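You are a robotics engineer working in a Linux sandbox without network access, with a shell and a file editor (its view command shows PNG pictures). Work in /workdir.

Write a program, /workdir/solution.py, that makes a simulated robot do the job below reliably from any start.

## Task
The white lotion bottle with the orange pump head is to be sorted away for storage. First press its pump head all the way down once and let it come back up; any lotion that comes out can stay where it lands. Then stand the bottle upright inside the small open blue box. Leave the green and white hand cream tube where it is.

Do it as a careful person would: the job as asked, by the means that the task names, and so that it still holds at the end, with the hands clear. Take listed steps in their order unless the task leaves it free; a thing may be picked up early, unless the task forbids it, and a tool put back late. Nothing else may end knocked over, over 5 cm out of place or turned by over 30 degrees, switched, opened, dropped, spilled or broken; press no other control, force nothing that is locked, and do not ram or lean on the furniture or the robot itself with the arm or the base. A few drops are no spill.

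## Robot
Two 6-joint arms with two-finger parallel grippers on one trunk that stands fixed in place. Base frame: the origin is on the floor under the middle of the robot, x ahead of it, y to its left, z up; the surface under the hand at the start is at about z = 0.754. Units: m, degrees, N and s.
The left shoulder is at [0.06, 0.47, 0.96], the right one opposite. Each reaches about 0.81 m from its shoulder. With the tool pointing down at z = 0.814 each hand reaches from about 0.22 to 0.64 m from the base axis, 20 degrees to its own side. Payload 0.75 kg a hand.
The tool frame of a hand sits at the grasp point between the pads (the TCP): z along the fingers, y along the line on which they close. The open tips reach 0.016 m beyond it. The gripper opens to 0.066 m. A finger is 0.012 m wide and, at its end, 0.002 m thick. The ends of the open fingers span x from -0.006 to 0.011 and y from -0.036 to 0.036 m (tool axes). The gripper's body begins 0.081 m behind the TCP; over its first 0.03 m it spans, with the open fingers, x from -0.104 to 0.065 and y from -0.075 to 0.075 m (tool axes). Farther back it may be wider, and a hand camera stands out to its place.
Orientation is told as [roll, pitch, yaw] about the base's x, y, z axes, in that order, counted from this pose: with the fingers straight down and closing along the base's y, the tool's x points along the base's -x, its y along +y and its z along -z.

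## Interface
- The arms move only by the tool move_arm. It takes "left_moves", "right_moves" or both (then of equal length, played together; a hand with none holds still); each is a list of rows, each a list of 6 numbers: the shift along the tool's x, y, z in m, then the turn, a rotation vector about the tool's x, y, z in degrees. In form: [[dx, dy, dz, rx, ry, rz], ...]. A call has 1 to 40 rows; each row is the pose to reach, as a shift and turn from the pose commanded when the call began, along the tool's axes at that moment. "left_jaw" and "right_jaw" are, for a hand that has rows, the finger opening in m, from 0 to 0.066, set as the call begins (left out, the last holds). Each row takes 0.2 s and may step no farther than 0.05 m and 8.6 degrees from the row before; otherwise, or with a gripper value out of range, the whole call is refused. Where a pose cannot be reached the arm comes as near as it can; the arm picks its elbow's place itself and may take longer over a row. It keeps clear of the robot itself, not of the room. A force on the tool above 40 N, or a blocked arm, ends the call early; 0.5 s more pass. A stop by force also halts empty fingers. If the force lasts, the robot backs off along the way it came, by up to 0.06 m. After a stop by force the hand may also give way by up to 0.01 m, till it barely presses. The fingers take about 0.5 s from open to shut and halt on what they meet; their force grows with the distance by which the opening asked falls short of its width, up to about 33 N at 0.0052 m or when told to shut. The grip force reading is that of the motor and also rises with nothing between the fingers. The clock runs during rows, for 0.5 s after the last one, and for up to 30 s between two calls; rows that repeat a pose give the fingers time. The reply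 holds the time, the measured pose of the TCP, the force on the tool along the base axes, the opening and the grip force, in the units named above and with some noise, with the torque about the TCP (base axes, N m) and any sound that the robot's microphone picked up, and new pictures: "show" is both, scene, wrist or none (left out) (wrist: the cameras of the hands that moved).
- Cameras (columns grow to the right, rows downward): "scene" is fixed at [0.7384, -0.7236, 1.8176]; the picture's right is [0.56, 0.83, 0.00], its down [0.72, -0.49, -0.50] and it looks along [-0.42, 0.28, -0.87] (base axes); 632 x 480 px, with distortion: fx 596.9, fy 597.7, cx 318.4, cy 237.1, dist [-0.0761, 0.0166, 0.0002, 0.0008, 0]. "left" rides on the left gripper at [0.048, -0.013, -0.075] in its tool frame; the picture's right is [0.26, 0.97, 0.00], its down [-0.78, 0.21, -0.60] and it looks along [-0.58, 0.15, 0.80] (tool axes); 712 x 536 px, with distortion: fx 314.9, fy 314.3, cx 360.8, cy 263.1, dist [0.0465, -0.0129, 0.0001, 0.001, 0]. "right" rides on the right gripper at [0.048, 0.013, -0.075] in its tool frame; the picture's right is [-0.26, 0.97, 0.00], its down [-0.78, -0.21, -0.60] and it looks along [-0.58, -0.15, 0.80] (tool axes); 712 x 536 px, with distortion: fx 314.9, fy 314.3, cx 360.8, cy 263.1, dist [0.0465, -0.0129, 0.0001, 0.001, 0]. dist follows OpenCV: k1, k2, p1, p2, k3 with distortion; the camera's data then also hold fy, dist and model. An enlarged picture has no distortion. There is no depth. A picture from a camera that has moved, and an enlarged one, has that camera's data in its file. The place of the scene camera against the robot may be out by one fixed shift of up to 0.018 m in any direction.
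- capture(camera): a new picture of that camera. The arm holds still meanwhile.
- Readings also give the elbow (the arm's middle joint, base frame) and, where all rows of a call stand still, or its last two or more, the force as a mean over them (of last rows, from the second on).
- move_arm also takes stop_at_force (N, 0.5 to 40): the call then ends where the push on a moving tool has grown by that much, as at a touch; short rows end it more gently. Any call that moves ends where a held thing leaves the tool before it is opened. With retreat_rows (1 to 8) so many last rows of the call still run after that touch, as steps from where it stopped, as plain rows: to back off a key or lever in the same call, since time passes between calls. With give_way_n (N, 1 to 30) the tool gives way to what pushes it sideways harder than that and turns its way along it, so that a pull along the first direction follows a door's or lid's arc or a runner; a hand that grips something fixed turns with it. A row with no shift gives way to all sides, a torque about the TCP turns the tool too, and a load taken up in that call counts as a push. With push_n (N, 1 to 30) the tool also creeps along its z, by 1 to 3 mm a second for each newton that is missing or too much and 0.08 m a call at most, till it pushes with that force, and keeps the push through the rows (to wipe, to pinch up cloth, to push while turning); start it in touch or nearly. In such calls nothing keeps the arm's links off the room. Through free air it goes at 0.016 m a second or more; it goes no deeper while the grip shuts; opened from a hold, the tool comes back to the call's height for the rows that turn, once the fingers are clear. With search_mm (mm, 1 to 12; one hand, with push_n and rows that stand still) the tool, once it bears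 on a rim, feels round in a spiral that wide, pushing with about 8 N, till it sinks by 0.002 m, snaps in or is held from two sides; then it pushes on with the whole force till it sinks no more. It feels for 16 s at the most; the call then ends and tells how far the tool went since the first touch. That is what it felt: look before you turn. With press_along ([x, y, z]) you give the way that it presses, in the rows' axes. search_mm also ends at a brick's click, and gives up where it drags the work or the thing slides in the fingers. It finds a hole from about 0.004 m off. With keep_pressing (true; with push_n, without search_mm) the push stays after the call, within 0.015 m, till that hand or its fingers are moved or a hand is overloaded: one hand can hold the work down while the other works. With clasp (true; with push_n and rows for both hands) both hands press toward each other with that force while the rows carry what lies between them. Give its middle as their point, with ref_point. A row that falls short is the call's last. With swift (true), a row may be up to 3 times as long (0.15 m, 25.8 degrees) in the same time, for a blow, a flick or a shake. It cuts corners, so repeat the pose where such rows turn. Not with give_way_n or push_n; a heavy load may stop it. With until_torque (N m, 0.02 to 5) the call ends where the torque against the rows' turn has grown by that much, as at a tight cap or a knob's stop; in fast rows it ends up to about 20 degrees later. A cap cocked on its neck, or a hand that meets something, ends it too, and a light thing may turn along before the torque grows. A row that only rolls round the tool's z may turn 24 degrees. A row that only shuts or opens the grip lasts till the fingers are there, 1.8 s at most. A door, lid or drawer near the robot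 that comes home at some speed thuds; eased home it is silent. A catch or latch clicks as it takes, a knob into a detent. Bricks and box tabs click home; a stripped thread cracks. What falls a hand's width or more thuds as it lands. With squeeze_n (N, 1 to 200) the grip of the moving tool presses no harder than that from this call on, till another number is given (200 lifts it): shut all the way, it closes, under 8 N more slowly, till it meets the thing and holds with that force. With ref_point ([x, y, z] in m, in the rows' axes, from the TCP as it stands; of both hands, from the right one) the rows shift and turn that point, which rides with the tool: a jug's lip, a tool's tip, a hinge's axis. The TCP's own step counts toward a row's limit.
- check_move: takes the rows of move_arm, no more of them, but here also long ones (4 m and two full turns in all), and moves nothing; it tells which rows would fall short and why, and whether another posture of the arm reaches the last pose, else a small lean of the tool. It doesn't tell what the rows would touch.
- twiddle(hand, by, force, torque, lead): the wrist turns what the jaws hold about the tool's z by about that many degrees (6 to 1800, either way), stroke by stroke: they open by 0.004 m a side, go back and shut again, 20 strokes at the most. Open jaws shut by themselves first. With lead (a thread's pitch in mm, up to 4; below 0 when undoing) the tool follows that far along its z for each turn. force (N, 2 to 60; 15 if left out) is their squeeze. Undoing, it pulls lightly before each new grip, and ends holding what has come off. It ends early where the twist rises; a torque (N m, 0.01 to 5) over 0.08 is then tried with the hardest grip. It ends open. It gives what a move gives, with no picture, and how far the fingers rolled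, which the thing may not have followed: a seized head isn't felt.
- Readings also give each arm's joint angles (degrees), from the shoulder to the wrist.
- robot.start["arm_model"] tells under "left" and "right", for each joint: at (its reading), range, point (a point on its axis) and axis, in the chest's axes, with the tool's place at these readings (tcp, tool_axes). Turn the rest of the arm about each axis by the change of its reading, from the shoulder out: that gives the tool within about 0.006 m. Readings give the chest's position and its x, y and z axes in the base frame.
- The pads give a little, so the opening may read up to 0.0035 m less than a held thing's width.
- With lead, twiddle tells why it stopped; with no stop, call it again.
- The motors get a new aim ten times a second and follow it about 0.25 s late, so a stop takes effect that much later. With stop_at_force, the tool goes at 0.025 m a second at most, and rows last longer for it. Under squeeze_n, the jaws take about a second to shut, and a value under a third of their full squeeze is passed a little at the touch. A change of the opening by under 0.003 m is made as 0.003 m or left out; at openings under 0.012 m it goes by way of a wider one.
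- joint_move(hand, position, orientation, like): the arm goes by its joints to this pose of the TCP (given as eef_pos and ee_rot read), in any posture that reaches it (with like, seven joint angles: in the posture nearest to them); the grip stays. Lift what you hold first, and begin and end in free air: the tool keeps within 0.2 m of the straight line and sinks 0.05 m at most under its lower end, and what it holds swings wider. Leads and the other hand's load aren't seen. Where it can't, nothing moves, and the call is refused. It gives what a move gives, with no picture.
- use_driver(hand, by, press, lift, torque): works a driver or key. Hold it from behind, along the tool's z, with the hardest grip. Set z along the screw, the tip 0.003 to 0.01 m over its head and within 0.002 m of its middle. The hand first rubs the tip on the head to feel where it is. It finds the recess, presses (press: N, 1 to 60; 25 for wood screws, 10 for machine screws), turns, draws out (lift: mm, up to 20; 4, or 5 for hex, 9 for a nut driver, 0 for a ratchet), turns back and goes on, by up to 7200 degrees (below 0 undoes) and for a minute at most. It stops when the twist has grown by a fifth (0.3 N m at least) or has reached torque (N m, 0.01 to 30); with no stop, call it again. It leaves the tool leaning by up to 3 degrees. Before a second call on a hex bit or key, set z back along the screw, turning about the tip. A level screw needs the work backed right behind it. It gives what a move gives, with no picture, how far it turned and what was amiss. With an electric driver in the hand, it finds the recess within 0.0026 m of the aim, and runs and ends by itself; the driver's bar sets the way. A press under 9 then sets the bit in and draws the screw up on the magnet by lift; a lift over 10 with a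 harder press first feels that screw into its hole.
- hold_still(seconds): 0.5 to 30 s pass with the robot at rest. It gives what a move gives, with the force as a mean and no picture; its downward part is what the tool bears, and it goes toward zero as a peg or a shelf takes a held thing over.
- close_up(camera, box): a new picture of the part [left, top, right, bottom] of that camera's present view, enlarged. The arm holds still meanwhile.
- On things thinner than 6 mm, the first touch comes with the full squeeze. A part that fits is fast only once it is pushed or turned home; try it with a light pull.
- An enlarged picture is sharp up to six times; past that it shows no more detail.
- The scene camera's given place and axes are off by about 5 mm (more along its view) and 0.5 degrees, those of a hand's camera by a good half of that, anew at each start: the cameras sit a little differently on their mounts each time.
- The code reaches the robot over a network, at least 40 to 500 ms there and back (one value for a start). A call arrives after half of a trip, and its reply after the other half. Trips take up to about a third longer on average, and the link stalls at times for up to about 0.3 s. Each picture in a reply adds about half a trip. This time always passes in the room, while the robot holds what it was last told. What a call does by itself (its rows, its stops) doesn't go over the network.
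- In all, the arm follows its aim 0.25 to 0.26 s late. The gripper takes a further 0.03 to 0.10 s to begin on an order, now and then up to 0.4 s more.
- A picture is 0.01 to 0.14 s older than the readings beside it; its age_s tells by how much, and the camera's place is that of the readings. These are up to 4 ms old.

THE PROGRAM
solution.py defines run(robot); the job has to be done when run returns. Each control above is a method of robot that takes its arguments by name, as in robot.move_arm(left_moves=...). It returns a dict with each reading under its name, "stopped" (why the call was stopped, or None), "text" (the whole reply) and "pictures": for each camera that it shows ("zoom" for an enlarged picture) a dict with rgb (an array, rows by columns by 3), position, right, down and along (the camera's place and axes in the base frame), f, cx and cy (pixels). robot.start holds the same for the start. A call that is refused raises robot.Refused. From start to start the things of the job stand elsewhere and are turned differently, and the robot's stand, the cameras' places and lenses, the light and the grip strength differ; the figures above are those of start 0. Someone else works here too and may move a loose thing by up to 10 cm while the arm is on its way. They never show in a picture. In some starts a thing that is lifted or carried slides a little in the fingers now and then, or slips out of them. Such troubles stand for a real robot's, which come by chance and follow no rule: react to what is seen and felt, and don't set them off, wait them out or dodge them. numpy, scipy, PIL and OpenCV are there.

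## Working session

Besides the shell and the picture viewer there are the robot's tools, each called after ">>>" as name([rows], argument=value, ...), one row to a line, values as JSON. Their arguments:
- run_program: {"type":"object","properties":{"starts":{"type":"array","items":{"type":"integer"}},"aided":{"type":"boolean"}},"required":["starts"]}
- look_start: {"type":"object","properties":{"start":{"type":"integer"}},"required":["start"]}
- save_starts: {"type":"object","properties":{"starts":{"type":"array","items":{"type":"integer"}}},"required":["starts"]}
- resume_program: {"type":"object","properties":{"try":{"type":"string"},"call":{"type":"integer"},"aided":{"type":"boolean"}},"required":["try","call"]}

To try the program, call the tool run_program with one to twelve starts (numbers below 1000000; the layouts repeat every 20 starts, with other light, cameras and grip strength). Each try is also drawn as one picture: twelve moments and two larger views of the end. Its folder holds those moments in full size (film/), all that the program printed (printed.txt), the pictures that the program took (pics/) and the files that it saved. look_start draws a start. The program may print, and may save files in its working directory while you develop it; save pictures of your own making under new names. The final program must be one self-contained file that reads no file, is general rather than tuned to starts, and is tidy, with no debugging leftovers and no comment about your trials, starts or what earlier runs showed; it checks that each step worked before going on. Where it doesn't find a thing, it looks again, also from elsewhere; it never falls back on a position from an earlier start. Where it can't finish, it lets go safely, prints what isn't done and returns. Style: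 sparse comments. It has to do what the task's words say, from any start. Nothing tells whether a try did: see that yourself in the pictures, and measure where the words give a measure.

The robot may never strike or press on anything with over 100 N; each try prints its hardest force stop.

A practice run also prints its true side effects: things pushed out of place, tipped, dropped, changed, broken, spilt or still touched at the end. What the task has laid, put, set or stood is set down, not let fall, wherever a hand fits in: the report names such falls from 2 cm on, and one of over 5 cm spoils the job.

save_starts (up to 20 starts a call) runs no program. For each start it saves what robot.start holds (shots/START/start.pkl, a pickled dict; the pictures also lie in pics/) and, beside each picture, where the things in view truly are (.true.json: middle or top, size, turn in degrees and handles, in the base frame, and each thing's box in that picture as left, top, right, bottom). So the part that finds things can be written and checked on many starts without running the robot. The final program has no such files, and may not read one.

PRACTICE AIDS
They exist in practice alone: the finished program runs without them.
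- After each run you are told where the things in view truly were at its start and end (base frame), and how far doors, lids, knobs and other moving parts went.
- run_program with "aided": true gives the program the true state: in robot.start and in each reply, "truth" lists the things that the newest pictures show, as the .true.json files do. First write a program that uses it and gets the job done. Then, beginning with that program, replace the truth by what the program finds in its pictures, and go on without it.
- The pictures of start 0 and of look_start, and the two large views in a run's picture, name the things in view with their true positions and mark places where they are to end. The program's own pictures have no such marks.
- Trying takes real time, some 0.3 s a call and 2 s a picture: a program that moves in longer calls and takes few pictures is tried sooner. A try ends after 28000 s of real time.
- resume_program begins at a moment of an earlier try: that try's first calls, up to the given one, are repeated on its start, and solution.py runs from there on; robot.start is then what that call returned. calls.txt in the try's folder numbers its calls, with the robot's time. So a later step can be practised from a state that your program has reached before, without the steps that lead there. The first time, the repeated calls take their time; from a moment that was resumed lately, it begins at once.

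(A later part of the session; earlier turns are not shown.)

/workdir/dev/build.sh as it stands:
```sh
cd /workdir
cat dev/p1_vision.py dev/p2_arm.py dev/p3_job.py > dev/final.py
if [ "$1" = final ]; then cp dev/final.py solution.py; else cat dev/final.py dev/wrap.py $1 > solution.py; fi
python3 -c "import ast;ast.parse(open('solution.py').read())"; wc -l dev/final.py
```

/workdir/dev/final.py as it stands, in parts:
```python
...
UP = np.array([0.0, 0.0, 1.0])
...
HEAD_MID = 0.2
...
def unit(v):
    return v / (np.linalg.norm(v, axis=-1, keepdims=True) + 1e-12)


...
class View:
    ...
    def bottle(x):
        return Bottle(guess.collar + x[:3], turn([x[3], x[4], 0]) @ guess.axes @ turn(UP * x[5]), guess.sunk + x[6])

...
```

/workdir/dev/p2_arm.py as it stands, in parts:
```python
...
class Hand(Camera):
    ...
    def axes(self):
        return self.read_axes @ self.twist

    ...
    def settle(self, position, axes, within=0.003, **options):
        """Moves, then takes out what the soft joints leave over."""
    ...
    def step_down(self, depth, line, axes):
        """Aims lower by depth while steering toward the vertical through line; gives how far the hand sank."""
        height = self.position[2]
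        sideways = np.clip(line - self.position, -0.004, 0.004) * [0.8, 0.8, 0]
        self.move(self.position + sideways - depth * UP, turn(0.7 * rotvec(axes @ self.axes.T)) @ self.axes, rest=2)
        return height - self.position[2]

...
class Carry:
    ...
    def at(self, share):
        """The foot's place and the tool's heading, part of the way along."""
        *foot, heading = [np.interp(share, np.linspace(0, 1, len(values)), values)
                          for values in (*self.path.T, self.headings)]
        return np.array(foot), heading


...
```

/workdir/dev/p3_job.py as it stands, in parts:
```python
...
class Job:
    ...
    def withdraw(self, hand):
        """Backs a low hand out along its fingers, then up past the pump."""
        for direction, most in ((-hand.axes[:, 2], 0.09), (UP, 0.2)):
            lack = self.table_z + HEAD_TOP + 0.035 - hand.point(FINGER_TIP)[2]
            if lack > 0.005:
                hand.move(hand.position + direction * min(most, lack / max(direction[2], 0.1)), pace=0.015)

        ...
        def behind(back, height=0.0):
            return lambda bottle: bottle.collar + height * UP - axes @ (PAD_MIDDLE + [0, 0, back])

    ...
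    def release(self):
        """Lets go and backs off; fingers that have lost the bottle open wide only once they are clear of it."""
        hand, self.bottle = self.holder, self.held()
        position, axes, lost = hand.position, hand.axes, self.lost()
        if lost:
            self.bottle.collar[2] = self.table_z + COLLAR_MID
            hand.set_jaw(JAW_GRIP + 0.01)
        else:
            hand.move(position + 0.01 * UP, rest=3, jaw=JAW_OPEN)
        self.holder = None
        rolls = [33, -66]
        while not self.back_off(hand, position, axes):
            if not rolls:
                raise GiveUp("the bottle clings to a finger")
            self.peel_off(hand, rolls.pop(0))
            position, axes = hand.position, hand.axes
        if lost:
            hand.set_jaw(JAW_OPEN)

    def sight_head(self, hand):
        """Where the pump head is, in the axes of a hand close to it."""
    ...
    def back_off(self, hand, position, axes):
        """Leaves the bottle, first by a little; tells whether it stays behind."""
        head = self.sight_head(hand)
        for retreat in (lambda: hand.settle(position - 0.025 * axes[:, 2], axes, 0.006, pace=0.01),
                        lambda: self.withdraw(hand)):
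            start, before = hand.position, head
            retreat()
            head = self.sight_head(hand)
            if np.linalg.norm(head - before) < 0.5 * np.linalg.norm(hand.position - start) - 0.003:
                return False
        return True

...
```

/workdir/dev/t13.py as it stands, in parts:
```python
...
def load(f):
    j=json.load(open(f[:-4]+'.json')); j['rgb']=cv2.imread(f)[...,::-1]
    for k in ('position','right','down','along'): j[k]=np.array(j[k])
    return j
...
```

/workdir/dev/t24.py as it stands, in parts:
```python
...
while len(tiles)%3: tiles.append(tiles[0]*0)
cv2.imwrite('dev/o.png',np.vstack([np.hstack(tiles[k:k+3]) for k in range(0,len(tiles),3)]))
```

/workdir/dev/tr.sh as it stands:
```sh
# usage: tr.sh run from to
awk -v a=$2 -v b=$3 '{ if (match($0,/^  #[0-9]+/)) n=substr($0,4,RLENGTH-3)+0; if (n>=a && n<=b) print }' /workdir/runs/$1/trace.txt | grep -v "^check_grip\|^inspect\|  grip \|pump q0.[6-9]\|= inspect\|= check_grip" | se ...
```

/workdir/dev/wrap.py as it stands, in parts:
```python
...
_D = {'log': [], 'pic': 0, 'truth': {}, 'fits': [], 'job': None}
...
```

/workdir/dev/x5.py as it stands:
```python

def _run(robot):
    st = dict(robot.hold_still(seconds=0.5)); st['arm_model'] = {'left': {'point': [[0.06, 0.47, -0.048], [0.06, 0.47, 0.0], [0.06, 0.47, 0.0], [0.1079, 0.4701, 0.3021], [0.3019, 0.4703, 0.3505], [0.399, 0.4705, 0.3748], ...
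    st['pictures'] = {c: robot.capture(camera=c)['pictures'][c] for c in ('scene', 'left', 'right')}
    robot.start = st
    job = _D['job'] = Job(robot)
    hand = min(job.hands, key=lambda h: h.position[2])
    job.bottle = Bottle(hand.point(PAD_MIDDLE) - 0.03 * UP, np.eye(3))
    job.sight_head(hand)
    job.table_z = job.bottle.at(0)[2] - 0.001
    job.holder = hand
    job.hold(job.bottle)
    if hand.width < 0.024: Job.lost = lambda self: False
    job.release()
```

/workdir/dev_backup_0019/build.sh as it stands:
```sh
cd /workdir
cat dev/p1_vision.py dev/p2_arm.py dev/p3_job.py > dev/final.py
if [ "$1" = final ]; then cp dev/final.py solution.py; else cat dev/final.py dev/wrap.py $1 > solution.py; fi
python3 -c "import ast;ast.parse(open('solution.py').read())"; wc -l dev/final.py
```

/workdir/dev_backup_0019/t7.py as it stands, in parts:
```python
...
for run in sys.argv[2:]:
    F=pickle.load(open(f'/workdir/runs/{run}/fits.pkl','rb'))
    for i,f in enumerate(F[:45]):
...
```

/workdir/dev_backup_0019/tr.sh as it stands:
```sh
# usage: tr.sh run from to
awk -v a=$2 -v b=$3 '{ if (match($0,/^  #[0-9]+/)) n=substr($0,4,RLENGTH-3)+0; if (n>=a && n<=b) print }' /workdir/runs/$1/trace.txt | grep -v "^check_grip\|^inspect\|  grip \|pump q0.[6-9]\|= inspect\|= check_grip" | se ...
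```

```bash
cd /workdir && python3 - <<'EOF'
p='dev/p3_job.py'; s=open(p).read()
old=s[s.index('        """Leaves the bottle, first by a little'):s.index('            head = self.sight_head(hand)\n            if np.linalg.norm(head - before)')]
new='''        """Leaves the bottle, at first in short steps; tells whether it stays behind."""
        head = self.sight_head(hand)
        for back in (0.025, 0.052, None):
            start, before = hand.position, head
            if back:
                hand.settle(position - back * axes[:, 2], axes, 0.006, pace=0.01)
            else:
                self.withdraw(hand)
'''
s=s.replace(old,new); open(p,'w').write(s)
EOF
sh dev/build.sh dev/x5.py; sed -n 80,86p runs/058_start47707/calls.txt; sed -n 1,3p runs/058_start47707/calls.txt;  n=$(grep -n "^peel_off" runs/053_start47707/trace.txt | head -1 | cut -d: -f1); sed -n "$((n-18)),$((n+16))p" runs/053_start47707/trace.txt | grep -v "^check_grip\|  grip \|= check\|^!!" | sed "s/  */ /g" | cut -c1-170
```

```text
1298 dev/final.py
80 98.8 s capture
81 100.5 s move_arm
82 101.0 s capture
83 101.6 s close_up
84 102.2 s close_up
85 104.6 s move_arm
86 104.9 s capture
1 0.6 s capture
2 1.1 s close_up
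3 2.0 s capture
 #170 212.4 r 3 [499.4 33.7 951. ] [ 8.5 -65.1 70.7] F [ 5.8 4.7 -7.3] w 0.0227 0.0 j77,38 ['foot-box [-141.6 105.9 -3.1]'] | [495.3 39.3 922.7] lean 2.4 sunk -0.0
put_back
release
 #171 214.1 r 4 [499.3 34.4 953.5] [ 7.5 -65.5 71.8] F [ 6.6 6.2 -5.8] w 0.0364 0.8 j78,38 ['foot-box [-141. 106. -4.3]'] | [489. 41. 921.7] lean 0.0 sunk -0.0
back_off right 
 #172 pump q0.73 [491.8 38.3 925.6] lean 1.0 sunk 0.0 err [ 2.8 -2.7 3.8]
 #173 216.6 r 5 [492.7 13.6 955.9] [ 8.1 -64.5 71.1] F [17.4 15.6 -9.1] w 0.0364 0.0 j79,39 | [483. 22.1 923.2] lean 4.5 sunk -0.0
 #174 217.9 r 2 [494.2 10.6 956.7] [ 8.5 -64.5 71. ] F [10. 7.8 -9.1] w 0.0364 0.0 j78,40 | [482.9 18.8 923.7] lean 4.7 sunk -0.0
 #175 pump q0.77 [484.2 15.5 927.7] lean 6.4 sunk 0.0 err [ 2.6 -2.2 3.6]
peel_off right 
 #176 220.4 r 4 [494.9 9.7 958. ] [ 7.9 -64.8 71.5] F [ 16.3 11.1 -10.1] w 0.0661 0.0 j79,40 | [468.4 20.3 924.2] lean 4.8 sunk -0.0
 #177 pump q0.37 [471.2 12.5 930.2] lean 4.5 sunk 0.0 err [ 3. -7.8 6.1]
 #177 pump q0.15 [473.5 -17.2 916.1] lean 6.1 sunk 0.0 err [ 5.3 -37.5 -8. ]
 #178 222.7 r 2 [494.9 9.6 959.6] [ 7.8 -64.8 71.6] F [ 14.6 11.4 -11.6] w 0.0661 0.2 j78,40 | [468.6 20.3 926.2] lean 4.0 sunk -0.0
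 #179 225.4 r 9 [483.8 12.9 978.9] [ 60.9 -49.1 26.2] F [-17. -9.7 1.3] w 0.0661 0.1 j81,56 | [454.7 28.4 922.2] lean 0.6 sunk -0.0
 #180 226.7 r 2 [476.2 13.7 967.2] [ 61. -47.1 26.1] F [18.4 11.5 -4.8] w 0.0661 0.1 j81,55 | [454. 29. 921.7] lean 0.0 sunk -0.0
back_off right 
 #181 pump q0.64 [457.3 24.5 927.4] lean 1.1 sunk 0.0 err [ 3.3 -4.5 5.6]
 #182 229.3 r 5 [475.7 -6.4 975.4] [ 61. -47.2 26. ] F [16.5 13.1 -4.6] w 0.0661 0.0 j81,57 | [454. 29. 921.7] lean 0.0 sunk -0.0
 #183 pump q0.85 [457. 24.3 928. ] lean 0.7 sunk 0.0 err [ 3. -4.7 6.3]
 #184 233.4 r 11 [ 481.4 -90.5 1009.1] [ 61.9 -47.3 25.3] F [14.9 8.8 -3.6] w 0.0661 0.1 j79,65 | [454. 29. 921.7] lean 0.0 sunk -0.0
 #185 pump q0.90 [456.8 25.1 929. ] lean 1.5 sunk 0.0 err [ 2.8 -3.9 7.3]
 #186 235.7 r 4 [ 481.4 -90.5 1009.1] [ 61.9 -47.3 25.3] F [15.2 8.1 -4. ] w 0.0661 0.0 j79,65 | [454. 29. 921.7] lean 0.0 sunk -0.0
find_bottle
 #188 pump q0.96 [456.8 27.1 926.4] lean 0.8 sunk 0.0 err [ 2.8 -1.9 4.7]
store_bottle
```

```bash
cd /workdir && grep -n "def back_off" -A 15 dev/p3_job.py && sh dev/build.sh dev/x5.py && grep -n "283.1 s\|285.0 s" runs/058_start47707/calls.txt; ls runs | tail -3
```

```text
431:    def back_off(self, hand, position, axes):
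432-        """Leaves the bottle, at first in short steps; tells whether it stays behind."""
433-        head = self.sight_head(hand)
434-        for back in (0.025, 0.052, None):
435-            start, before = hand.position, head
436-            if back:
437-                hand.settle(position - back * axes[:, 2], axes, 0.006, pace=0.01)
438-            else:
439-                self.withdraw(hand)
440-            head = self.sight_head(hand)
441-            if np.linalg.norm(head - before) < 0.5 * np.linalg.norm(hand.position - start) - 0.003:
442-                return False
443-        return True
444-
445-    def peel_off(self, hand, roll):
446-        """Rolls a finger off the head that clings to it, with the bottle's foot just over the table."""
1298 dev/final.py
224:224 283.1 s move_arm
225:225 285.0 s move_arm
056_start47707
057_start47707
058_start47707
```

>>> resume_program(try="058_start47707", call=224, aided=true)

```text
start 47707: the program ran to its end; ended at 330 s after 33 calls; force stops 0; side effects: body lotion pump bottle was let fall 3 cm into its place; picture: runs/059_start47707/film.png
truly, at the start (base frame, m): body lotion pump bottle pump middle [0.432, 0.136, 0.955], slid to -0.0 (shut 0.0, open 0.013); body lotion pump bottle middle [0.432, 0.146, 0.845], turned 90.0 degrees; card box top [0.63, -0.065, 0.761], turned -162.0 degrees; hand cream tube middle [0.412, 0.291, 0.827], turned -44.0 degrees
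truly, at the end (base frame, m): body lotion pump bottle pump middle [0.483, -0.056, 0.955], slid to -0.0 (shut 0.0, open 0.013); body lotion pump bottle middle [0.477, -0.048, 0.845], turned 127.0 degrees; card box top [0.63, -0.065, 0.761], turned -162.0 degrees; hand cream tube middle [0.412, 0.291, 0.827], turned -44.0 degrees; gift box middle [0.63, -0.065, 0.783], turned -162.0 degrees
truly, parts that move: body lotion pump bottle pump slides from 0 (shut) to 13 (open) mm: -0 at the start, -0 to 3.9 on the way, -0 at the end; binder clip jaw turns from 0 (shut) to 40 (open) degrees: -0 at the start, -0 to -0 on the way, -0 at the end
maxF 25 cpu 4 peels 2 presses 0 presslean 11.7 lean 11.7 later sunk 0.0 rim None final [-153.    17.    -4.3]
```

```bash
cd /workdir && r=$(ls runs | tail -1); echo $r; sh dev/tr.sh $r 1 40
```

```text
059_start47707
 #5 pump q0.56 [518.6 3.9 939.5] lean 6.0 sunk 0.0 err [10.2 -5.9 -3.1]
 #5 pump q0.07 [489.7 -5.5 925.1] lean 8.7 sunk 0.0 err [-18.7 -15.3 -17.5]
release
 #6 288.5 r 4 [503.4 2.7 969.1] [ 13.2 -66.2 6.8] F [ 0.4 -2.1 -12.3] w 0.0361 0.0 j-86,32 fb [-118.9 41. 17.9] | [510.4 4.1 941.5] lean 9.8
back_off right 
 #7 pump q0.54 [519.6 0.9 939.7] lean 4.6 sunk 0.0 err [ 9.7 -4.9 -2.4]
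 #7 pump q0.07 [484.6 4.1 935.3] lean 26.3 sunk 0.0 err [-25.3 -1.7 -6.9]
 #8 291.5 r 5 [482.6 -1.6 981.5] [ 13.8 -66.5 6.4] F [14. 17.9 -9.9] w 0.0361 0.7 j-87,33 | [490.7 0.2 954.5] lean 8.9
 #9 pump q0.55 [498.3 -2.9 952.1] lean 5.3 sunk -0.0 err [10.3 -4.9 -2.5]
peel_off right 
 #10 294.4 r 4 [481.5 -2.5 981.8] [ 14.6 -66.6 5.7] F [11.1 17.5 -9.8] w 0.0661 0.1 j-88,33 | [496.7 -10.9 946.4] lean 11.7
 #12 296.5 r 2 [481.5 -2.1 982. ] [ 14.8 -66.6 5.6] F [10.1 18.1 -8.5] w 0.0661 0.0 j-88,33 | [496.7 -10.4 946.9] lean 11.3
 #13 299.2 r 9 [483.2 -9.6 987.5] [-52.7 -57.2 66.3] F [ -7.2 -17.2 -2.1] w 0.0658 0.1 j-85,49 | [502.8 -12.1 972.1] lean 6.2
 #14 300.5 r 2 [486.2 -16.4 978.7] [-52.8 -55.8 66.4] F [ 7.9 16.5 -6.3] w 0.0658 0.0 j-85,48 | [506.4 -21.9 962.4] lean 11.6
back_off right 
 #15 pump q0.04 [466.4 -38.1 949.5] lean 5.3 sunk -0.0 err [-38.2 -19.6 -14.1]
 #16 303.5 r 5 [464.2 -20.6 982.8] [-53.7 -55.2 67.1] F [10.7 17.8 -9.3] w 0.0658 0.1 j-86,50 | [484.4 -25.5 966.9] lean 11.1
peel_off right 
 #18 306.0 r 4 [464.5 -20.5 992.2] [-54.9 -55.8 68.3] F [ 7.4 12.9 -5. ] w 0.0661 0.0 j-86,50 | [476. -48.7 922.2] lean 0.5
 #19 pump None 
 #19 pump q0.09 [454.4 -62.8 940.1] lean 15.1 sunk 0.0 err [-21. -14.2 17.9]
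 #20 308.7 r 4 [463.9 -21.4 990.3] [-55.8 -57.4 69. ] F [3.7 5.5 2.2] w 0.0661 0.0 j-89,50 | [476. -48. 921.7] lean 0.0
 #21 310.3 r 3 [463.4 -20.1 980.7] [-54.9 -56.7 68.5] F [1.3 2.1 4.6] w 0.0661 0.1 j-89,50 | [476. -48. 921.7] lean 0.0
 #22 311.6 r 2 [464.4 -20.6 973.7] [-54.8 -55.9 68.5] F [-1. 1.5 4.7] w 0.0661 0.0 j-89,50 | [476. -48. 921.7] lean 0.0
 #23 315.7 r 16 [467.8 -22.9 994.9] [ 64.5 -47.6 -38.6] F [ 8.4 11.4 -1.4] w 0.0658 0.1 j-122,26 | [473.7 -42.4 922.7] lean 2.0 sunk 2.0
 #24 317.0 r 2 [469.7 -31.1 992.5] [ 64.8 -47.7 -38.9] F [ 8.2 11. 2.8] w 0.0652 0.0 j-125,26 | [476. -48.7 922.2] lean 0.5 sunk 3.9
back_off right 
 #25 pump None 
 #25 pump None 
 #26 319.7 r 5 [451. -44.9 995.9] [ 64.1 -47.6 -38.6] F [8.8 9.5 0. ] w 0.0655 0.1 j-125,27 | [460.6 -61.1 923.8] lean 7.3 sunk 2.5
 #27 pump None 
 #27 pump None 
 #28 322.5 r 6 [426.8 -57.9 996.8] [ 63.4 -47. -37.8] F [ 8.6 11.9 -4.2] w 0.0661 0.1 j-124,28 | [472. -48. 922.7] lean 1.6
 #29 323.8 r 2 [ 426.9 -58.8 1003.6] [ 64.6 -47.3 -38.8] F [ 6.8 6.8 -4.9] w 0.0661 0.0 j-125,29 | [477. -47. 922.2] lean 0.0
 #30 pump None 
 #31 327.0 r 8 [ 370.3 -92.7 1027.2] [ 65.5 -47.4 -39.4] F [ 8.6 11.6 -3.7] w 0.0661 0.0 j-118,33 | [477. -48. 921.7] lean 0.0
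 #33 329.6 r 4 [ 370.2 -92.7 1027.2] [ 65.5 -47.4 -39.4] F [ 9.8 10.2 -3.7] w 0.0661 0.0 j-118,33 | [477. -48. 921.7] lean 0.0
mount [array([ 2.6, 0.9, -2.8]), array([-0.5, -0.4, -5.4])] twist [array([0., 0., 0.]), array([0., 0., 0.])]
```

```bash
cd /workdir && cat > dev/t25.py <<'EOF'
import sys,pickle,numpy as np,cv2
tiles=[]
for a in sys.argv[1:]:
    run,calls=a.split(':'); L=pickle.load(open(f'runs/{run}/fits.pkl','rb'))
    for c in map(int,calls.split(',')):
        f=next(f for f in L if f['call']==c); im=f['picture']['rgb'][...,::-1].astype(np.float32)
        im=(np.clip(im/np.percentile(im,99),0,1)**0.5*255).astype(np.uint8)
        h,w=im.shape[:2]; im=im[int(h*.15):int(h*.85),int(w*.2):int(w*.85)]
        im=cv2.resize(im,(520,420))[::-1,::-1].copy(); cv2.putText(im,f'{run} #{c}',(5,20),0,.6,(0,0,255),2); tiles.append(im)
while len(tiles)%3: tiles.append(tiles[0]*0)
cv2.imwrite('dev/o.png',np.vstack([np.hstack(tiles[k:k+3]) for k in range(0,len(tiles),3)]))
EOF
python3 dev/t25.py 053_start47707:172,175,177 058_start47707:81,86,89 059_start47707:5,9,11; for r in 040_start389 043_start389 045_start19616; do echo $r $(wc -l < runs/$r/calls.txt) $(grep -o "^  #[0-9]*" runs/$r/trace.txt | tail -1); done
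```

```text
040_start389 97 #13
043_start389 104 #21
045_start19616 105 #22
```

View /workdir/dev/o.png

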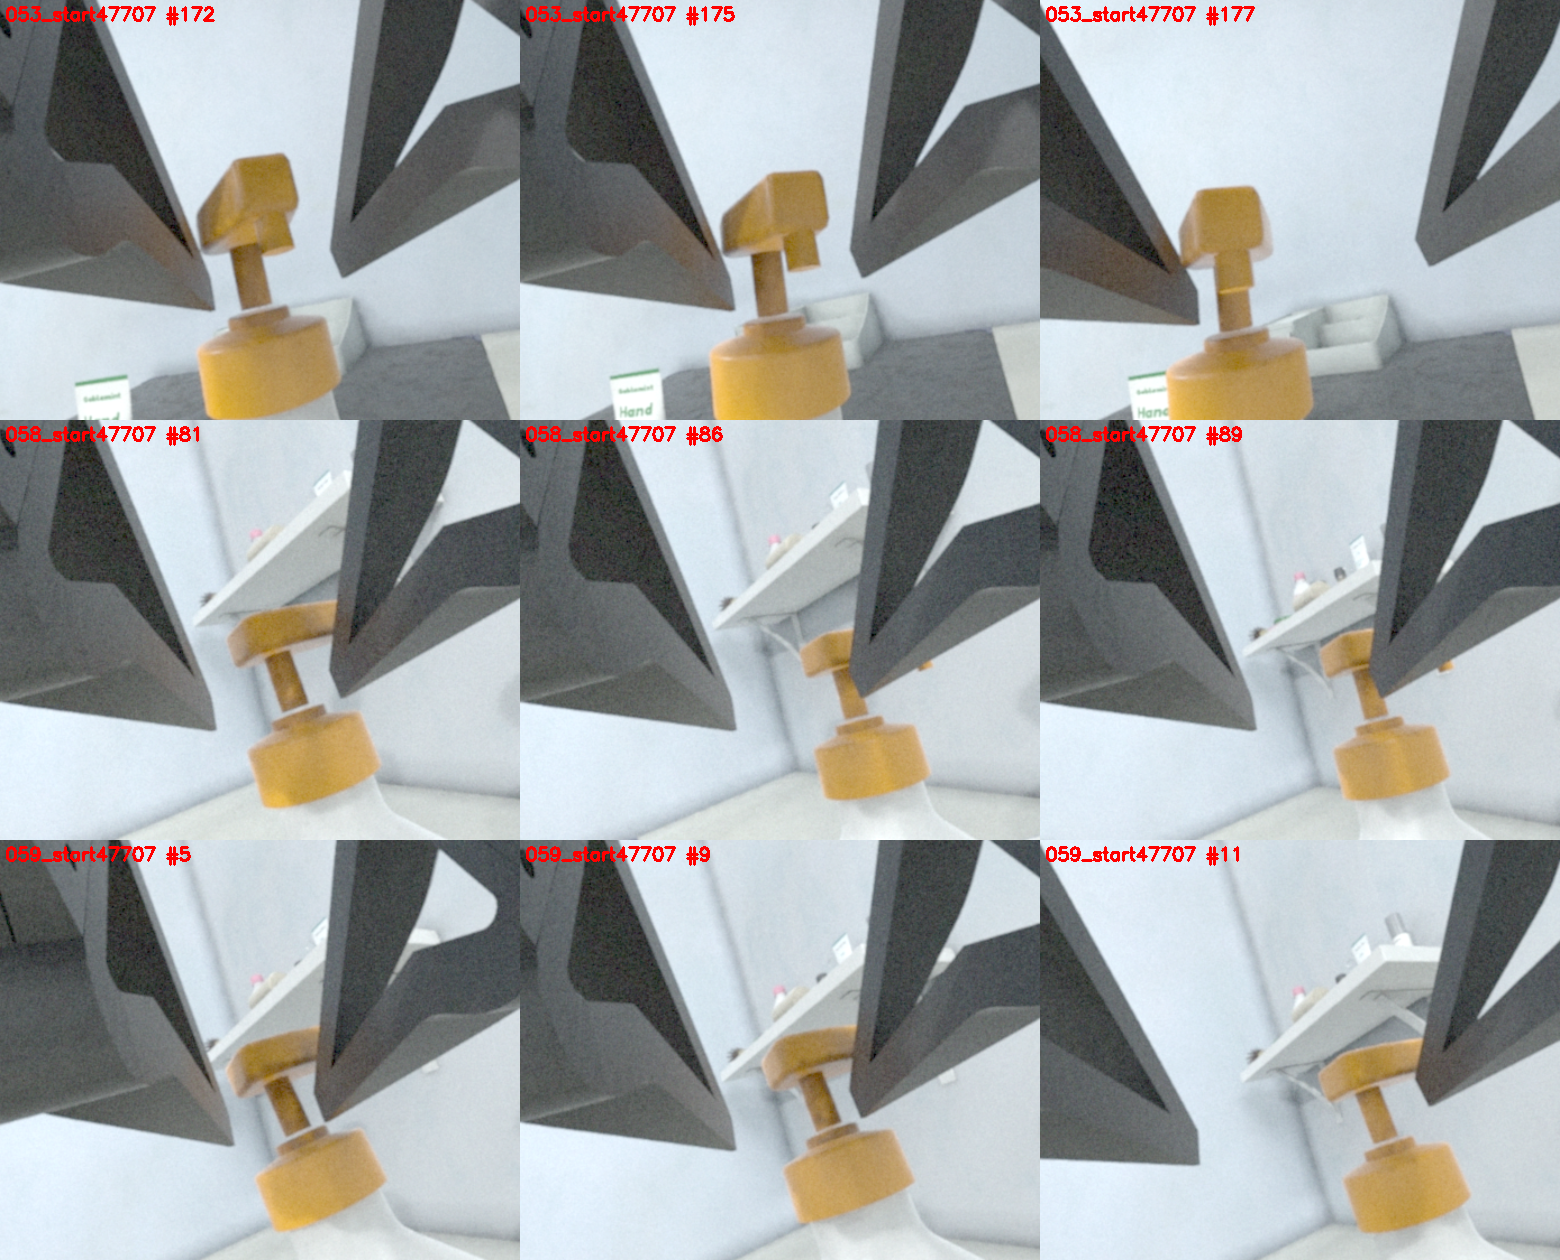

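```bash
cd /workdir && python3 - <<'EOF'
p='dev/p3_job.py'; s=open(p).read()
s=s.replace("while not self.back_off(hand, position, axes):","while not self.back_off(hand, position, axes, lost):")
s=s.replace('''    def back_off(self, hand, position, axes):
        """Leaves the bottle, at first in short steps; tells whether it stays behind."""
        head = self.sight_head(hand)
''','''    def back_off(self, hand, position, axes, lost):
        """Leaves the bottle, at first in short steps; tells whether it stays behind."""
        head, way = self.sight_head(hand), -axes[:, 2]
        if lost and (self.bottle.at(HEAD_MID, 0.025) - position) @ axes[:, 0] < 0:
            # The nozzle may hang on a finger: go down and out level.
            position = position - (np.clip(self.bottle.at(0)[2] - self.table_z, 0, 0.06) + 0.008) * UP
            way = unit(np.cross(UP, axes[:, 1]))
            hand.settle(position, axes, 0.008, pace=0.01)
            head = self.sight_head(hand)
''')
s=s.replace("hand.settle(position - back * axes[:, 2], axes, 0.006, pace=0.01)","hand.settle(position + back * way, axes, 0.006, pace=0.01)")
open(p,'w').write(s)
p='dev/x5.py'; s=open(p).read()
s=s.replace("job.table_z = job.bottle.at(0)[2] - 0.001","job.table_z = _D['truth']['d box']['top'][2] - 0.0043")
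open(p,'w').write(s)
EOF
sh dev/build.sh dev/x5.py
```

```text
1304 dev/final.py
```

>>> resume_program(try="058_start47707", call=224, aided=true)

```text
start 47707: the program ran to its end; ended at 309 s after 21 calls; force stops 0; side effects: none; picture: runs/060_start47707/film.png
truly, at the start (base frame, m): body lotion pump bottle pump middle [0.432, 0.136, 0.955], slid to -0.0 (shut 0.0, open 0.013); body lotion pump bottle middle [0.432, 0.146, 0.845], turned 90.0 degrees; card box top [0.63, -0.065, 0.761], turned -162.0 degrees; hand cream tube middle [0.412, 0.291, 0.827], turned -44.0 degrees
truly, at the end (base frame, m): body lotion pump bottle pump middle [0.515, -0.026, 0.955], slid to -0.0 (shut 0.0, open 0.013); body lotion pump bottle middle [0.508, -0.019, 0.845], turned 130.0 degrees; card box top [0.63, -0.065, 0.761], turned -162.0 degrees; hand cream tube middle [0.412, 0.291, 0.827], turned -44.0 degrees; gift box middle [0.63, -0.065, 0.783], turned -162.0 degrees
truly, parts that move: body lotion pump bottle pump slides from 0 (shut) to 13 (open) mm: -0 at the start, -0 to -0 on the way, -0 at the end; binder clip jaw turns from 0 (shut) to 40 (open) degrees: -0 at the start, -0 to -0 on the way, -0 at the end
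maxF 20 cpu 1 peels 0 presses 0 presslean 8.5 lean 8.5 later sunk 0.0 rim None final [-122.1   46.    -4.2]
```

>>> resume_program(try="053_start47707", call=170, aided=true)

```text
start 47707: the program ran to its end; ended at 243 s after 23 calls; force stops 0; side effects: body lotion pump bottle was let fall 3 cm into its place; picture: runs/061_start47707/film.png
truly, at the start (base frame, m): body lotion pump bottle pump middle [0.432, 0.136, 0.955], slid to -0.0 (shut 0.0, open 0.013); body lotion pump bottle middle [0.432, 0.146, 0.845], turned 90.0 degrees; card box top [0.63, -0.065, 0.761], turned -162.0 degrees; hand cream tube middle [0.412, 0.291, 0.827], turned -44.0 degrees
truly, at the end (base frame, m): body lotion pump bottle pump middle [0.453, 0.018, 0.955], slid to -0.0 (shut 0.0, open 0.013); body lotion pump bottle middle [0.454, 0.027, 0.845], turned 82.0 degrees; card box top [0.63, -0.065, 0.761], turned -162.0 degrees; gift box middle [0.63, -0.065, 0.783], turned -162.0 degrees; hand cream tube middle [0.412, 0.291, 0.827], turned -44.0 degrees; binder clip middle [0.853, -0.01, 1.155], turned 36.0 degrees; binder clip jaw middle [0.858, -0.016, 1.163], turned to -0.0 degrees (shut 0.0, open 40.0)
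truly, parts that move: body lotion pump bottle pump slides from 0 (shut) to 13 (open) mm: -0 at the start, -0 to 13 on the way, -0 at the end; binder clip jaw turns from 0 (shut) to 40 (open) degrees: -0 at the start, -0 to -0 on the way, -0 at the end
maxF 25 cpu 2 peels 1 presses 0 presslean 7.3 lean 7.3 later sunk 0.0 rim None final [-176.    92.    -4.3]
```

>>> resume_program(try="045_start19616", call=83, aided=true)

```text
start 19616: the program ran to its end; ended at 164 s after 37 calls; force stops 0; side effects: none; picture: runs/062_start19616/film.png
truly, at the start (base frame, m): body lotion pump bottle pump middle [0.466, -0.014, 0.946], slid to -0.0 (shut 0.0, open 0.013); body lotion pump bottle middle [0.475, -0.013, 0.836], turned 10.0 degrees; card box top [0.621, -0.194, 0.751], turned 102.0 degrees; hand cream tube middle [0.314, 0.111, 0.817], turned -45.0 degrees
truly, at the end (base frame, m): body lotion pump bottle pump middle [0.492, -0.028, 0.946], slid to -0.0 (shut 0.0, open 0.013); body lotion pump bottle middle [0.502, -0.027, 0.836], turned 6.0 degrees; card box top [0.621, -0.194, 0.751], turned 102.0 degrees; hand cream tube middle [0.314, 0.111, 0.817], turned -45.0 degrees; gift box middle [0.621, -0.194, 0.773], turned 102.0 degrees
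truly, parts that move: body lotion pump bottle pump slides from 0 (shut) to 13 (open) mm: -0 at the start, -0 to 0.1 on the way, -0 at the end; binder clip jaw turns from 0 (shut) to 40 (open) degrees: -0 at the start, -0 to -0 on the way, -0 at the end
maxF 27 cpu 4 peels 1 presses 0 presslean 7.3 lean 7.3 later sunk 0.0 rim None final [-119.   167.    -3.8]
```

```bash
cd /workdir && for r in $(ls runs | tail -3); do echo == $r; sh dev/tr.sh $r 1 40 | grep -v "^mount" | cut -c1-140; done
```

```text
== 060_start47707
release
 #6 288.1 r 4 [503.4 2.9 969.2] [ 13.2 -66.2 6.9] F [ 0.5 -1.8 -11.9] w 0.0361 0.3 j-86,32 fb [-122. 52.2 17.2] | [510.2 5.5 942.1] lean 6.4
back_off right 
 #7 pump q0.03 [485.1 -0.2 930.4] lean 5.3 sunk 0.0 err [-24.4 -6.4 -11.8]
 #7 pump q0.07 [489.4 -13.8 929.3] lean 12.5 sunk -0.0 err [-20.2 -20. -12.9]
 #8 290.7 r 3 [504.2 4.3 973.1] [ 15.8 -67. 4.5] F [ 5.1 4.6 -5.1] w 0.0361 0.9 j-88,32 | [510.3 7.2 945.6] lean 7.0
 #9 292.2 r 3 [503.2 4.6 972.2] [ 15.6 -67.1 4.8] F [ 4.5 6.9 -2.8] w 0.0361 0.4 j-88,32 | [509.7 7.2 945.1] lean 6.9
 #10 293.8 r 3 [502.6 3.8 969.4] [ 14.9 -67.1 5.7] F [0.5 4. 1.4] w 0.0361 0.5 j-89,32 | [509.2 6.6 942.1] lean 6.7
 #11 295.1 r 2 [501.9 2.9 962.1] [ 13.9 -66.1 6.3] F [-5.1 -6.6 -0.5] w 0.0361 0.1 j-88,32 | [509. 5.2 934.5] lean 8.5
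 #13 297.6 r 5 [482.3 -4.3 944.8] [ 8.8 -65.5 11.4] F [11.1 15. -6.2] w 0.0361 0.2 j-92,33 | [507.3 -19. 922.2] lean 0.5
 #14 299.1 r 3 [479.7 -5.4 957.1] [ 12. -66.3 7.9] F [10.6 15.3 -5.7] w 0.0361 0.1 j-92,34 | [508. -18. 921.7] lean 0.0
 #16 301.9 r 6 [454.6 -13.6 959.6] [ 13.8 -66.4 6.7] F [ 8.8 12.8 -6.5] w 0.0361 0.0 j-95,35 | [508.6 -19. 921.7] lean 0.2
 #18 305.3 r 10 [376.2 -44.5 999.6] [ 14.1 -66.8 6.3] F [ 7.1 13.4 -3.4] w 0.0361 0.1 j-92,42 | [508.6 -19. 921.7] lean 0.2
 #19 306.6 r 2 [ 375.1 -47. 1003.8] [ 12.6 -66.6 7.8] F [ 1.5 2.2 -7.7] w 0.0361 0.1 j-90,42 | [508.6 -19. 921.7] lean 0.2
 #21 309.1 r 4 [ 375.1 -47. 1004.3] [ 12.9 -66.6 7.4] F [ 3.2 7.3 -6.6] w 0.0661 0.0 j-90,42 | [508.6 -19. 921.7] lean 0.2
== 061_start47707
release
 #6 218.2 r 4 [499.5 34. 953.2] [ 7.4 -65.5 71.9] F [ 8.2 6.3 -6. ] w 0.0364 0.1 j78,38 fb [-141. 106. -4.3] | [489. 41. 921.7] lean 0.0
back_off right 
 #8 220.8 r 5 [493.1 13.4 956.5] [ 7.3 -64.9 72.2] F [18.1 14.5 -9.3] w 0.0364 0.2 j79,39 | [481.9 21.1 923.2] lean 4.1
 #9 222.1 r 2 [494.3 11. 957.6] [ 8.2 -64.8 71.3] F [ 13.8 10.7 -11.4] w 0.0364 0.1 j79,40 | [481.6 18.3 924.2] lean 5.5
peel_off right 
 #11 224.6 r 4 [494.6 11. 959.9] [ 8.1 -65. 71.3] F [ 18.3 13.4 -10.4] w 0.0661 0.0 j79,40 | [466.6 21.1 926.1] lean 7.3
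 #12 pump q0.49 [469.3 16. 932.8] lean 8.0 sunk 0.0 err [ 3.1 -5.1 6.7]
 #12 pump q0.15 [470.8 -14.8 918.3] lean 8.7 sunk 0.0 err [ 4.6 -35.9 -7.8]
 #13 227.1 r 2 [494.8 10.7 959.1] [ 6.9 -65.2 72.4] F [17.9 12. -7.5] w 0.0661 0.1 j80,39 | [470.7 20. 926.2] lean 1.7
 #14 229.8 r 9 [487.3 13.6 972.6] [ 61.5 -49.6 25.3] F [-18. -9.3 1.2] w 0.0661 0.0 j82,55 | [454. 27. 921.7] lean 0.0
 #15 231.1 r 2 [479.9 13.4 960.6] [ 61.5 -47.8 25.3] F [19.8 11.8 -4.8] w 0.0661 0.0 j83,55 | [454. 27. 921.7] lean 0.0
back_off right 
 #17 233.8 r 5 [479.5 -7. 969.2] [ 61.6 -47.9 25.2] F [16.9 11.9 -4.6] w 0.0661 0.1 j83,57 | [454. 27. 921.7] lean 0.0
 #19 236.7 r 6 [484. -36.6 976.5] [ 61.4 -48. 25.3] F [16.2 10.6 -4.7] w 0.0661 0.1 j82,59 | [454. 27. 921.7] lean 0.0
 #21 240.6 r 11 [ 487.3 -121.6 1009. ] [ 62.2 -47.8 24.7] F [10.7 5.4 -4.9] w 0.0661 0.2 j79,68 | [454. 27. 921.7] lean 0.0
 #23 243.2 r 4 [ 487.3 -121.6 1009. ] [ 62.2 -47.8 24.7] F [12.3 6.4 -4.7] w 0.0661 0.0 j79,68 | [454. 27. 921.7] lean 0.0
== 062_start19616
release
 #6 116.7 r 4 [501.6 -45.7 949.2] [ 3.8 -54.6 12. ] F [ 0.7 -1. -0.6] w 0.0358 0.0 j-63,33 fb [-127.9 164.2 0.4] | [509.9 -41.3 915.1] lean 
back_off right 
 #8 119.2 r 4 [502.7 -44.3 945.7] [ 5.2 -55.5 10.8] F [-1. 1.4 4.2] w 0.036 0.0 j-66,32 | [510.9 -40.5 914.2] lean 5.6
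 #9 120.5 r 2 [501.9 -43.6 942.4] [ 5. -55.4 11.3] F [1.1 3.6 8.9] w 0.036 0.5 j-66,32 | [509.3 -39.5 914.2] lean 5.3
 #10 121.9 r 2 [501.2 -43.1 942.1] [ 5. -55.3 11.4] F [-5.5 -7.3 8.2] w 0.0365 1.4 j-66,32 | [508.6 -38.9 914.2] lean 4.9
 #11 123.2 r 2 [501.1 -43.1 942.1] [ 5. -55.3 11.4] F [-6.1 -6.5 11.8] w 0.0365 1.9 j-66,32 | [508.6 -38.9 914.2] lean 4.9
 #12 pump q0.49 [496.2 -33.2 919.2] lean 7.0 sunk -0.0 err [-12.4 5.7 5. ]
 #13 126.2 r 5 [480.6 -47.9 940.5] [ 5.7 -55.3 10.7] F [ 8.4 13.1 16.8] w 0.0367 1.4 j-70,32 | [496.3 -42.3 914.2] lean 6.0
 #14 127.5 r 2 [478.4 -50.7 941. ] [ 4.9 -55.4 11.2] F [ 5.5 7.7 19.4] w 0.0367 2.2 j-70,32 | [494.1 -45.1 914.6] lean 7.3
 #15 128.9 r 2 [478. -51. 941.] [ 4.9 -55.3 11.1] F [ 8.7 14.4 21.1] w 0.0367 2.1 j-70,32 | [494.1 -45.5 914.6] lean 7.0
 #16 130.2 r 2 [477.6 -51.3 940.9] [ 4.9 -55.1 11.1] F [ 2.8 8. 24.3] w 0.0372 2.4 j-70,32 | [493.4 -45.5 914.6] lean 7.3
peel_off right 
 #18 132.9 r 4 [477.4 -52.7 938.5] [ 4.8 -54.6 11. ] F [ 0.7 1.8 23.5] w 0.066 0.0 j-69,32 | [490.1 -33.3 914.2] lean 5.1 sunk 0.1
 #20 135.2 r 2 [477.4 -52.7 938.5] [ 5. -54.6 10.7] F [ 2.9 3.8 23.4] w 0.066 0.0 j-69,33 | [490.1 -33.3 914.2] lean 5.1
 #21 137.9 r 9 [468.5 -51. 881.8] [ 44.5 -40.7 -20.4] F [0.2 1.5 4.4] w 0.066 0.0 j-128,14 | [502. -27. 912.2] lean 0.0
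 #22 139.3 r 2 [464.8 -45.6 883.2] [ 43.3 -40.4 -19.9] F [-8.5 -9.4 3.5] w 0.066 0.1 j-118,14 | [502. -27. 912.2] lean 0.0
back_off right 
 #23 pump q0.25 [510.6 -19.1 919.6] lean 4.7 sunk 0.0 err [8.6 7.9 7.4]
 #23 pump q0.13 [455.7 -39.4 902.9] lean 22.0 sunk 0.0 err [-46.3 -12.4 -9.4]
 #24 142.3 r 4 [464.3 -42.6 871.3] [ 43.8 -40.4 -19.8] F [-6.9 -8.4 8.9] w 0.066 0.1 j-126,15 | [502. -27. 912.7] lean 0.0
 #25 pump q0.57 [511.3 -11.9 923.3] lean 6.6 sunk 0.0 err [ 9.3 15.1 11.1]
 #25 pump q0.07 [500.8 -23.5 902.9] lean 9.5 sunk 0.0 err [-1.2 3.5 -9.4]
 #26 145.7 r 5 [441.1 -51.3 848.8] [ 40.8 -39.7 -18.4] F [ 9.9 9.7 -6.8] w 0.066 0.1 j-126,18 | [502. -27. 912.2] lean 0.0
 #27 147.2 r 3 [440.8 -51.1 859.2] [ 42. -39.8 -19.4] F [ 10. 10.6 -10.1] w 0.066 0.1 j-125,18 | [502. -27. 912.2] lean 0.0
 #28 148.3 r 2 [440.8 -51.1 859.2] [ 42. -39.8 -19.4] F [10.7 9.7 -9.6] w 0.066 0.2 j-125,18 | [502. -27. 912.2] lean 0.0
 #29 149.7 r 2 [439.2 -48.7 865.2] [ 42.5 -40.7 -19.2] F [ 9.4 12.4 -9.4] w 0.066 0.1 j-125,18 | [502. -27. 912.2] lean 0.0
 #30 pump q0.52 [517.3 -9.2 926.3] lean 7.5 sunk 0.0 err [15.3 17.8 14.1]
 #30 pump q0.56 [500.8 -12.9 921.7] lean 11.6 sunk 0.0 err [-1.2 14.1 9.5]
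 #31 152.4 r 5 [427.2 -52.5 867.5] [ 42.5 -40.2 -19.9] F [11.1 12.6 -9.5] w 0.066 0.0 j-124,19 | [502. -27. 912.2] lean 0.0
 #32 154.0 r 3 [416.9 -53.4 868.8] [ 42.4 -40.5 -19.6] F [10.1 11.6 -9.4] w 0.066 0.1 j-123,20 | [502. -27. 912.2] lean 0.0
 #34 158.1 r 11 [355.6 -98.1 919.4] [ 43.9 -40.7 -20.3] F [ 9.2 11.6 -6.7] w 0.066 0.0 j-117,23 | [502. -27. 912.2] lean 0.0
 #35 160.8 r 9 [ 352.8 -101.1 993.9] [ 43.2 -40.7 -19.8] F [ 2.3 0. -8.8] w 0.066 0.0 j-77,21 | [502. -27. 912.2] lean 0.0
 #36 pump q0.46 [506.5 -16.3 919. ] lean 11.8 sunk 0.0 err [ 4.5 10.7 6.8]
 #37 163.8 r 4 [ 352.8 -101.1 993.9] [ 43.2 -40.7 -19.8] F [ 3.2 0.1 -8.2] w 0.066 0.0 j-77,21 | [502. -27. 912.2] lean 0.0
```

```bash
cd /workdir && python3 - <<'EOF'
p='dev/p3_job.py'; s=open(p).read()
a=s.index("        if lost and (self.bottle.at(HEAD_MID, 0.025)"); b=s.index("        for back in (0.025, 0.052, None):")
s=s[:a]+'''        nozzle = (self.bottle.at(HEAD_MID, 0.03) - position) @ axes
        if lost and nozzle[0] < 0 and abs(nozzle[1]) > 0.01:
            self.unhook(hand)
            head, way, position = self.sight_head(hand), unit(np.cross(UP, axes[:, 1])), hand.position
'''+s[b:]
s=s.replace('''    def peel_off(self, hand, roll):
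''','''    def unhook(self, hand):
        """Lowers a finger that the nozzle may hang on till the bottle stands."""
        start, axes = hand.position, hand.axes
        depth = np.clip(self.bottle.at(0)[2] - self.table_z, 0, 0.06) + 0.004
        for _ in range(16):
            if start[2] - hand.position[2] > depth or hand.force[2] > 4:
                break
            hand.step_down(0.008, start, axes)

    def peel_off(self, hand, roll):
''')
open(p,'w').write(s)
EOF
sh dev/build.sh dev/x5.py
```

```text
1311 dev/final.py
```

>>> resume_program(try="058_start47707", call=224, aided=true)

```text
start 47707: the program ran to its end; ended at 333 s after 35 calls; force stops 0; side effects: none; picture: runs/063_start47707/film.png
truly, at the start (base frame, m): body lotion pump bottle pump middle [0.432, 0.136, 0.955], slid to -0.0 (shut 0.0, open 0.013); body lotion pump bottle middle [0.432, 0.146, 0.845], turned 90.0 degrees; card box top [0.63, -0.065, 0.761], turned -162.0 degrees; hand cream tube middle [0.412, 0.291, 0.827], turned -44.0 degrees
truly, at the end (base frame, m): body lotion pump bottle pump middle [0.442, -0.075, 0.955], slid to -0.0 (shut 0.0, open 0.013); body lotion pump bottle middle [0.436, -0.066, 0.845], turned 124.0 degrees; card box top [0.63, -0.065, 0.761], turned -162.0 degrees; hand cream tube middle [0.412, 0.291, 0.827], turned -44.0 degrees; gift box middle [0.63, -0.065, 0.783], turned -162.0 degrees
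truly, parts that move: body lotion pump bottle pump slides from 0 (shut) to 13 (open) mm: -0 at the start, -0 to -0 on the way, -0 at the end; binder clip jaw turns from 0 (shut) to 40 (open) degrees: -0 at the start, -0 to -0 on the way, -0 at the end
maxF 23 cpu 4 peels 1 presses 0 presslean 10.4 lean 10.4 later sunk 0.0 rim None final [-194.    -1.    -4.3]
```

>>> resume_program(try="045_start19616", call=83, aided=true)

```text
start 19616: the program ran to its end; ended at 149 s after 27 calls; force stops 0; side effects: none; picture: runs/064_start19616/film.png
truly, at the start (base frame, m): body lotion pump bottle pump middle [0.466, -0.014, 0.946], slid to -0.0 (shut 0.0, open 0.013); body lotion pump bottle middle [0.475, -0.013, 0.836], turned 10.0 degrees; card box top [0.621, -0.194, 0.751], turned 102.0 degrees; hand cream tube middle [0.314, 0.111, 0.817], turned -45.0 degrees
truly, at the end (base frame, m): body lotion pump bottle pump middle [0.459, -0.031, 0.946], slid to -0.0 (shut 0.0, open 0.013); body lotion pump bottle middle [0.469, -0.03, 0.836], turned 8.0 degrees; card box top [0.621, -0.194, 0.751], turned 102.0 degrees; hand cream tube middle [0.314, 0.111, 0.817], turned -45.0 degrees; gift box middle [0.621, -0.194, 0.773], turned 102.0 degrees
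truly, parts that move: body lotion pump bottle pump slides from 0 (shut) to 13 (open) mm: -0 at the start, -0 to 0.3 on the way, -0 at the end; binder clip jaw turns from 0 (shut) to 40 (open) degrees: -0 at the start, -0 to -0 on the way, -0 at the end
maxF 25 cpu 2 peels 1 presses 0 presslean 9.3 lean 9.3 later sunk 0.0 rim None final [-152.   164.    -3.8]
```

```bash
cd /workdir && for r in $(ls runs | tail -2); do echo == $r; sh dev/tr.sh $r 1 40 | grep -v "^mount\|pump" | sed 's/\] \[[^]]*\] F/] F/; s/ w 0.0[0-9]* [0-9.]* j[-0-9,]*//' | cut -c1-110; done
```

```text
== 063_start47707
release
 #6 288.4 r 4 [503.4 2.8 969.1] F [ 0.4 -1.8 -11.9] fb [-118.1 39.1 18.2] | [510.3 3.8 941.5] lean 10.4
back_off right 
 #8 291.5 r 5 [482.9 -2. 982.3] F [12.3 16.6 -9.5] | [490.7 -0.2 954.5] lean 9.1
 #10 294.7 r 6 [459.4 -13.9 988.8] F [11.4 18.1 -9.2] | [466.3 -10.1 962.2] lean 4.5
 #12 297.9 r 6 [ 417.3 -32. 1011.9] F [10. 16.5 -9.1] | [423.3 -29.1 985.1] lean 6.4
peel_off right 
 #14 300.8 r 4 [ 416. -32.1 1010.5] F [ 6.3 9.2 -11.1] | [429.7 -44.5 982.1] lean 8.0
 #16 304.2 r 8 [414.5 -30. 982.7] F [0.6 2. 2.4] | [425.3 -40.1 953.1] lean 6.0
 #17 305.9 r 4 [416.4 -32.6 962.9] F [0.6 3. 2. ] | [430.1 -45.1 933.5] lean 9.5
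 #18 308.6 r 9 [418.8 -42.7 940.4] F [ -4.3 -14.5 -1.1] | [435. -45.2 924.1] lean 7.1
 #19 310.0 r 2 [421.8 -50.7 936.7] F [ 4.3 14.8 -7.2] | [439.3 -54.7 923.2] lean 4.1
back_off right 
 #21 312.5 r 3 [422.7 -50.7 936.9] F [ 3.8 8.3 -2.3] | [440. -54.7 923.2] lean 4.3
 #22 314.0 r 3 [422.9 -50.6 937.2] F [-1.8 -2.3 1.6] | [440. -54.7 923.2] lean 4.3
 #23 315.5 r 3 [422.9 -50.8 931.9] F [-2.4 -3.7 4.9] | [440.6 -58.7 923.2] lean 3.2
 #25 318.2 r 5 [402.9 -58.6 926.1] F [ 6.9 10.6 -0.3] | [422.1 -67.7 923.2] lean 4.5
 #26 319.5 r 2 [397.6 -60.8 923.4] F [ 6.1 12.6 -5.9] | [439.3 -66. 922.2] lean 1.1
 #27 320.8 r 2 [397.5 -60.7 925.3] F [ 0.3 3.4 -7.9] | [436. -66. 921.7] lean 0.0
 #28 322.1 r 2 [398.2 -59.2 931.7] F [ 0.2 -0.2 -5.7] | [436. -66. 921.7] lean 0.0
 #30 324.8 r 5 [376.9 -66.8 934.2] F [ 6.2 13.1 -6.7] | [436. -66. 921.7] lean 0.0
 #32 328.5 r 10 [291.7 -76.4 966.8] F [ 3.1 13.7 -5.1] | [436. -66. 921.7] lean 0.0
 #33 330.4 r 5 [ 290.9 -80.4 1002.3] F [-1. 0.6 -8.1] | [436. -66. 921.7] lean 0.0
 #35 332.9 r 4 [ 291. -80.4 1002.8] F [ 0.4 0.3 -7.8] | [436. -66. 921.7] lean 0.0
== 064_start19616
release
 #6 116.7 r 4 [501.6 -45.7 949.2] F [ 0.8 -1. -0.6] fb [-127.9 164.2 0.4] | [509.9 -41.3 915.1] lean 7.1
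back_off right 
 #8 119.7 r 5 [484.1 -51. 947.9] F [13.4 17.4 -6.4] | [500.7 -44.3 914.2] lean 5.7
 #9 121.2 r 3 [481.9 -52.5 950.8] F [14.2 18.2 -9.2] | [493.8 -46.5 915.5] lean 9.3
 #10 122.8 r 3 [481.9 -52.6 960.4] F [ 13.6 17.4 -10.1] | [494.4 -46.6 925.6] lean 8.4
peel_off right 
 #12 125.5 r 4 [481.9 -53. 961.2] F [12.4 19. -8.3] | [490.8 -30.8 926.5] lean 9.2
 #14 128.0 r 3 [482.9 -52.3 961.9] F [ 8. 10.3 -3.2] | [492.2 -34.7 928.6] lean 7.0
 #15 129.5 r 3 [481.2 -52.6 958.5] F [4.4 6.9 0.7] | [490.6 -34. 925.1] lean 6.7
 #16 130.9 r 2 [480.4 -52.1 956.7] F [-4.8 -3.7 -0.3] | [489.4 -34. 923.1] lean 7.7
 #17 132.2 r 2 [480.5 -51.9 949.3] F [-3.6 -2.2 1.3] | [489.5 -30.6 915.1] lean 8.1
 #18 135.0 r 9 [478.3 -40.9 922.9] F [ 9.8 12.2 -6.6] | [472.3 -41.3 914.4] lean 4.1 sunk 0.3
 #19 136.3 r 2 [474.3 -34.9 925.3] F [-1.1 -2.2 -4.9] | [469. -33.9 913.2] lean 1.3
back_off right 
 #21 139.3 r 5 [460.7 -45.9 938.6] F [13.2 13.3 -7.2] | [467.3 -36.3 913.2] lean 2.4
 #23 142.4 r 6 [438.1 -61.7 952.2] F [11.7 11. -6.8] | [469. -30. 912.2] lean 0.0
 #25 146.2 r 10 [ 375.4 -109.3 1001.4] F [11.5 12. -4. ] | [469. -30. 912.2] lean 0.0
 #27 148.9 r 4 [ 375.4 -109.3 1001.4] F [10.9 12.3 -4.3] | [469. -30. 912.2] lean 0.0
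```

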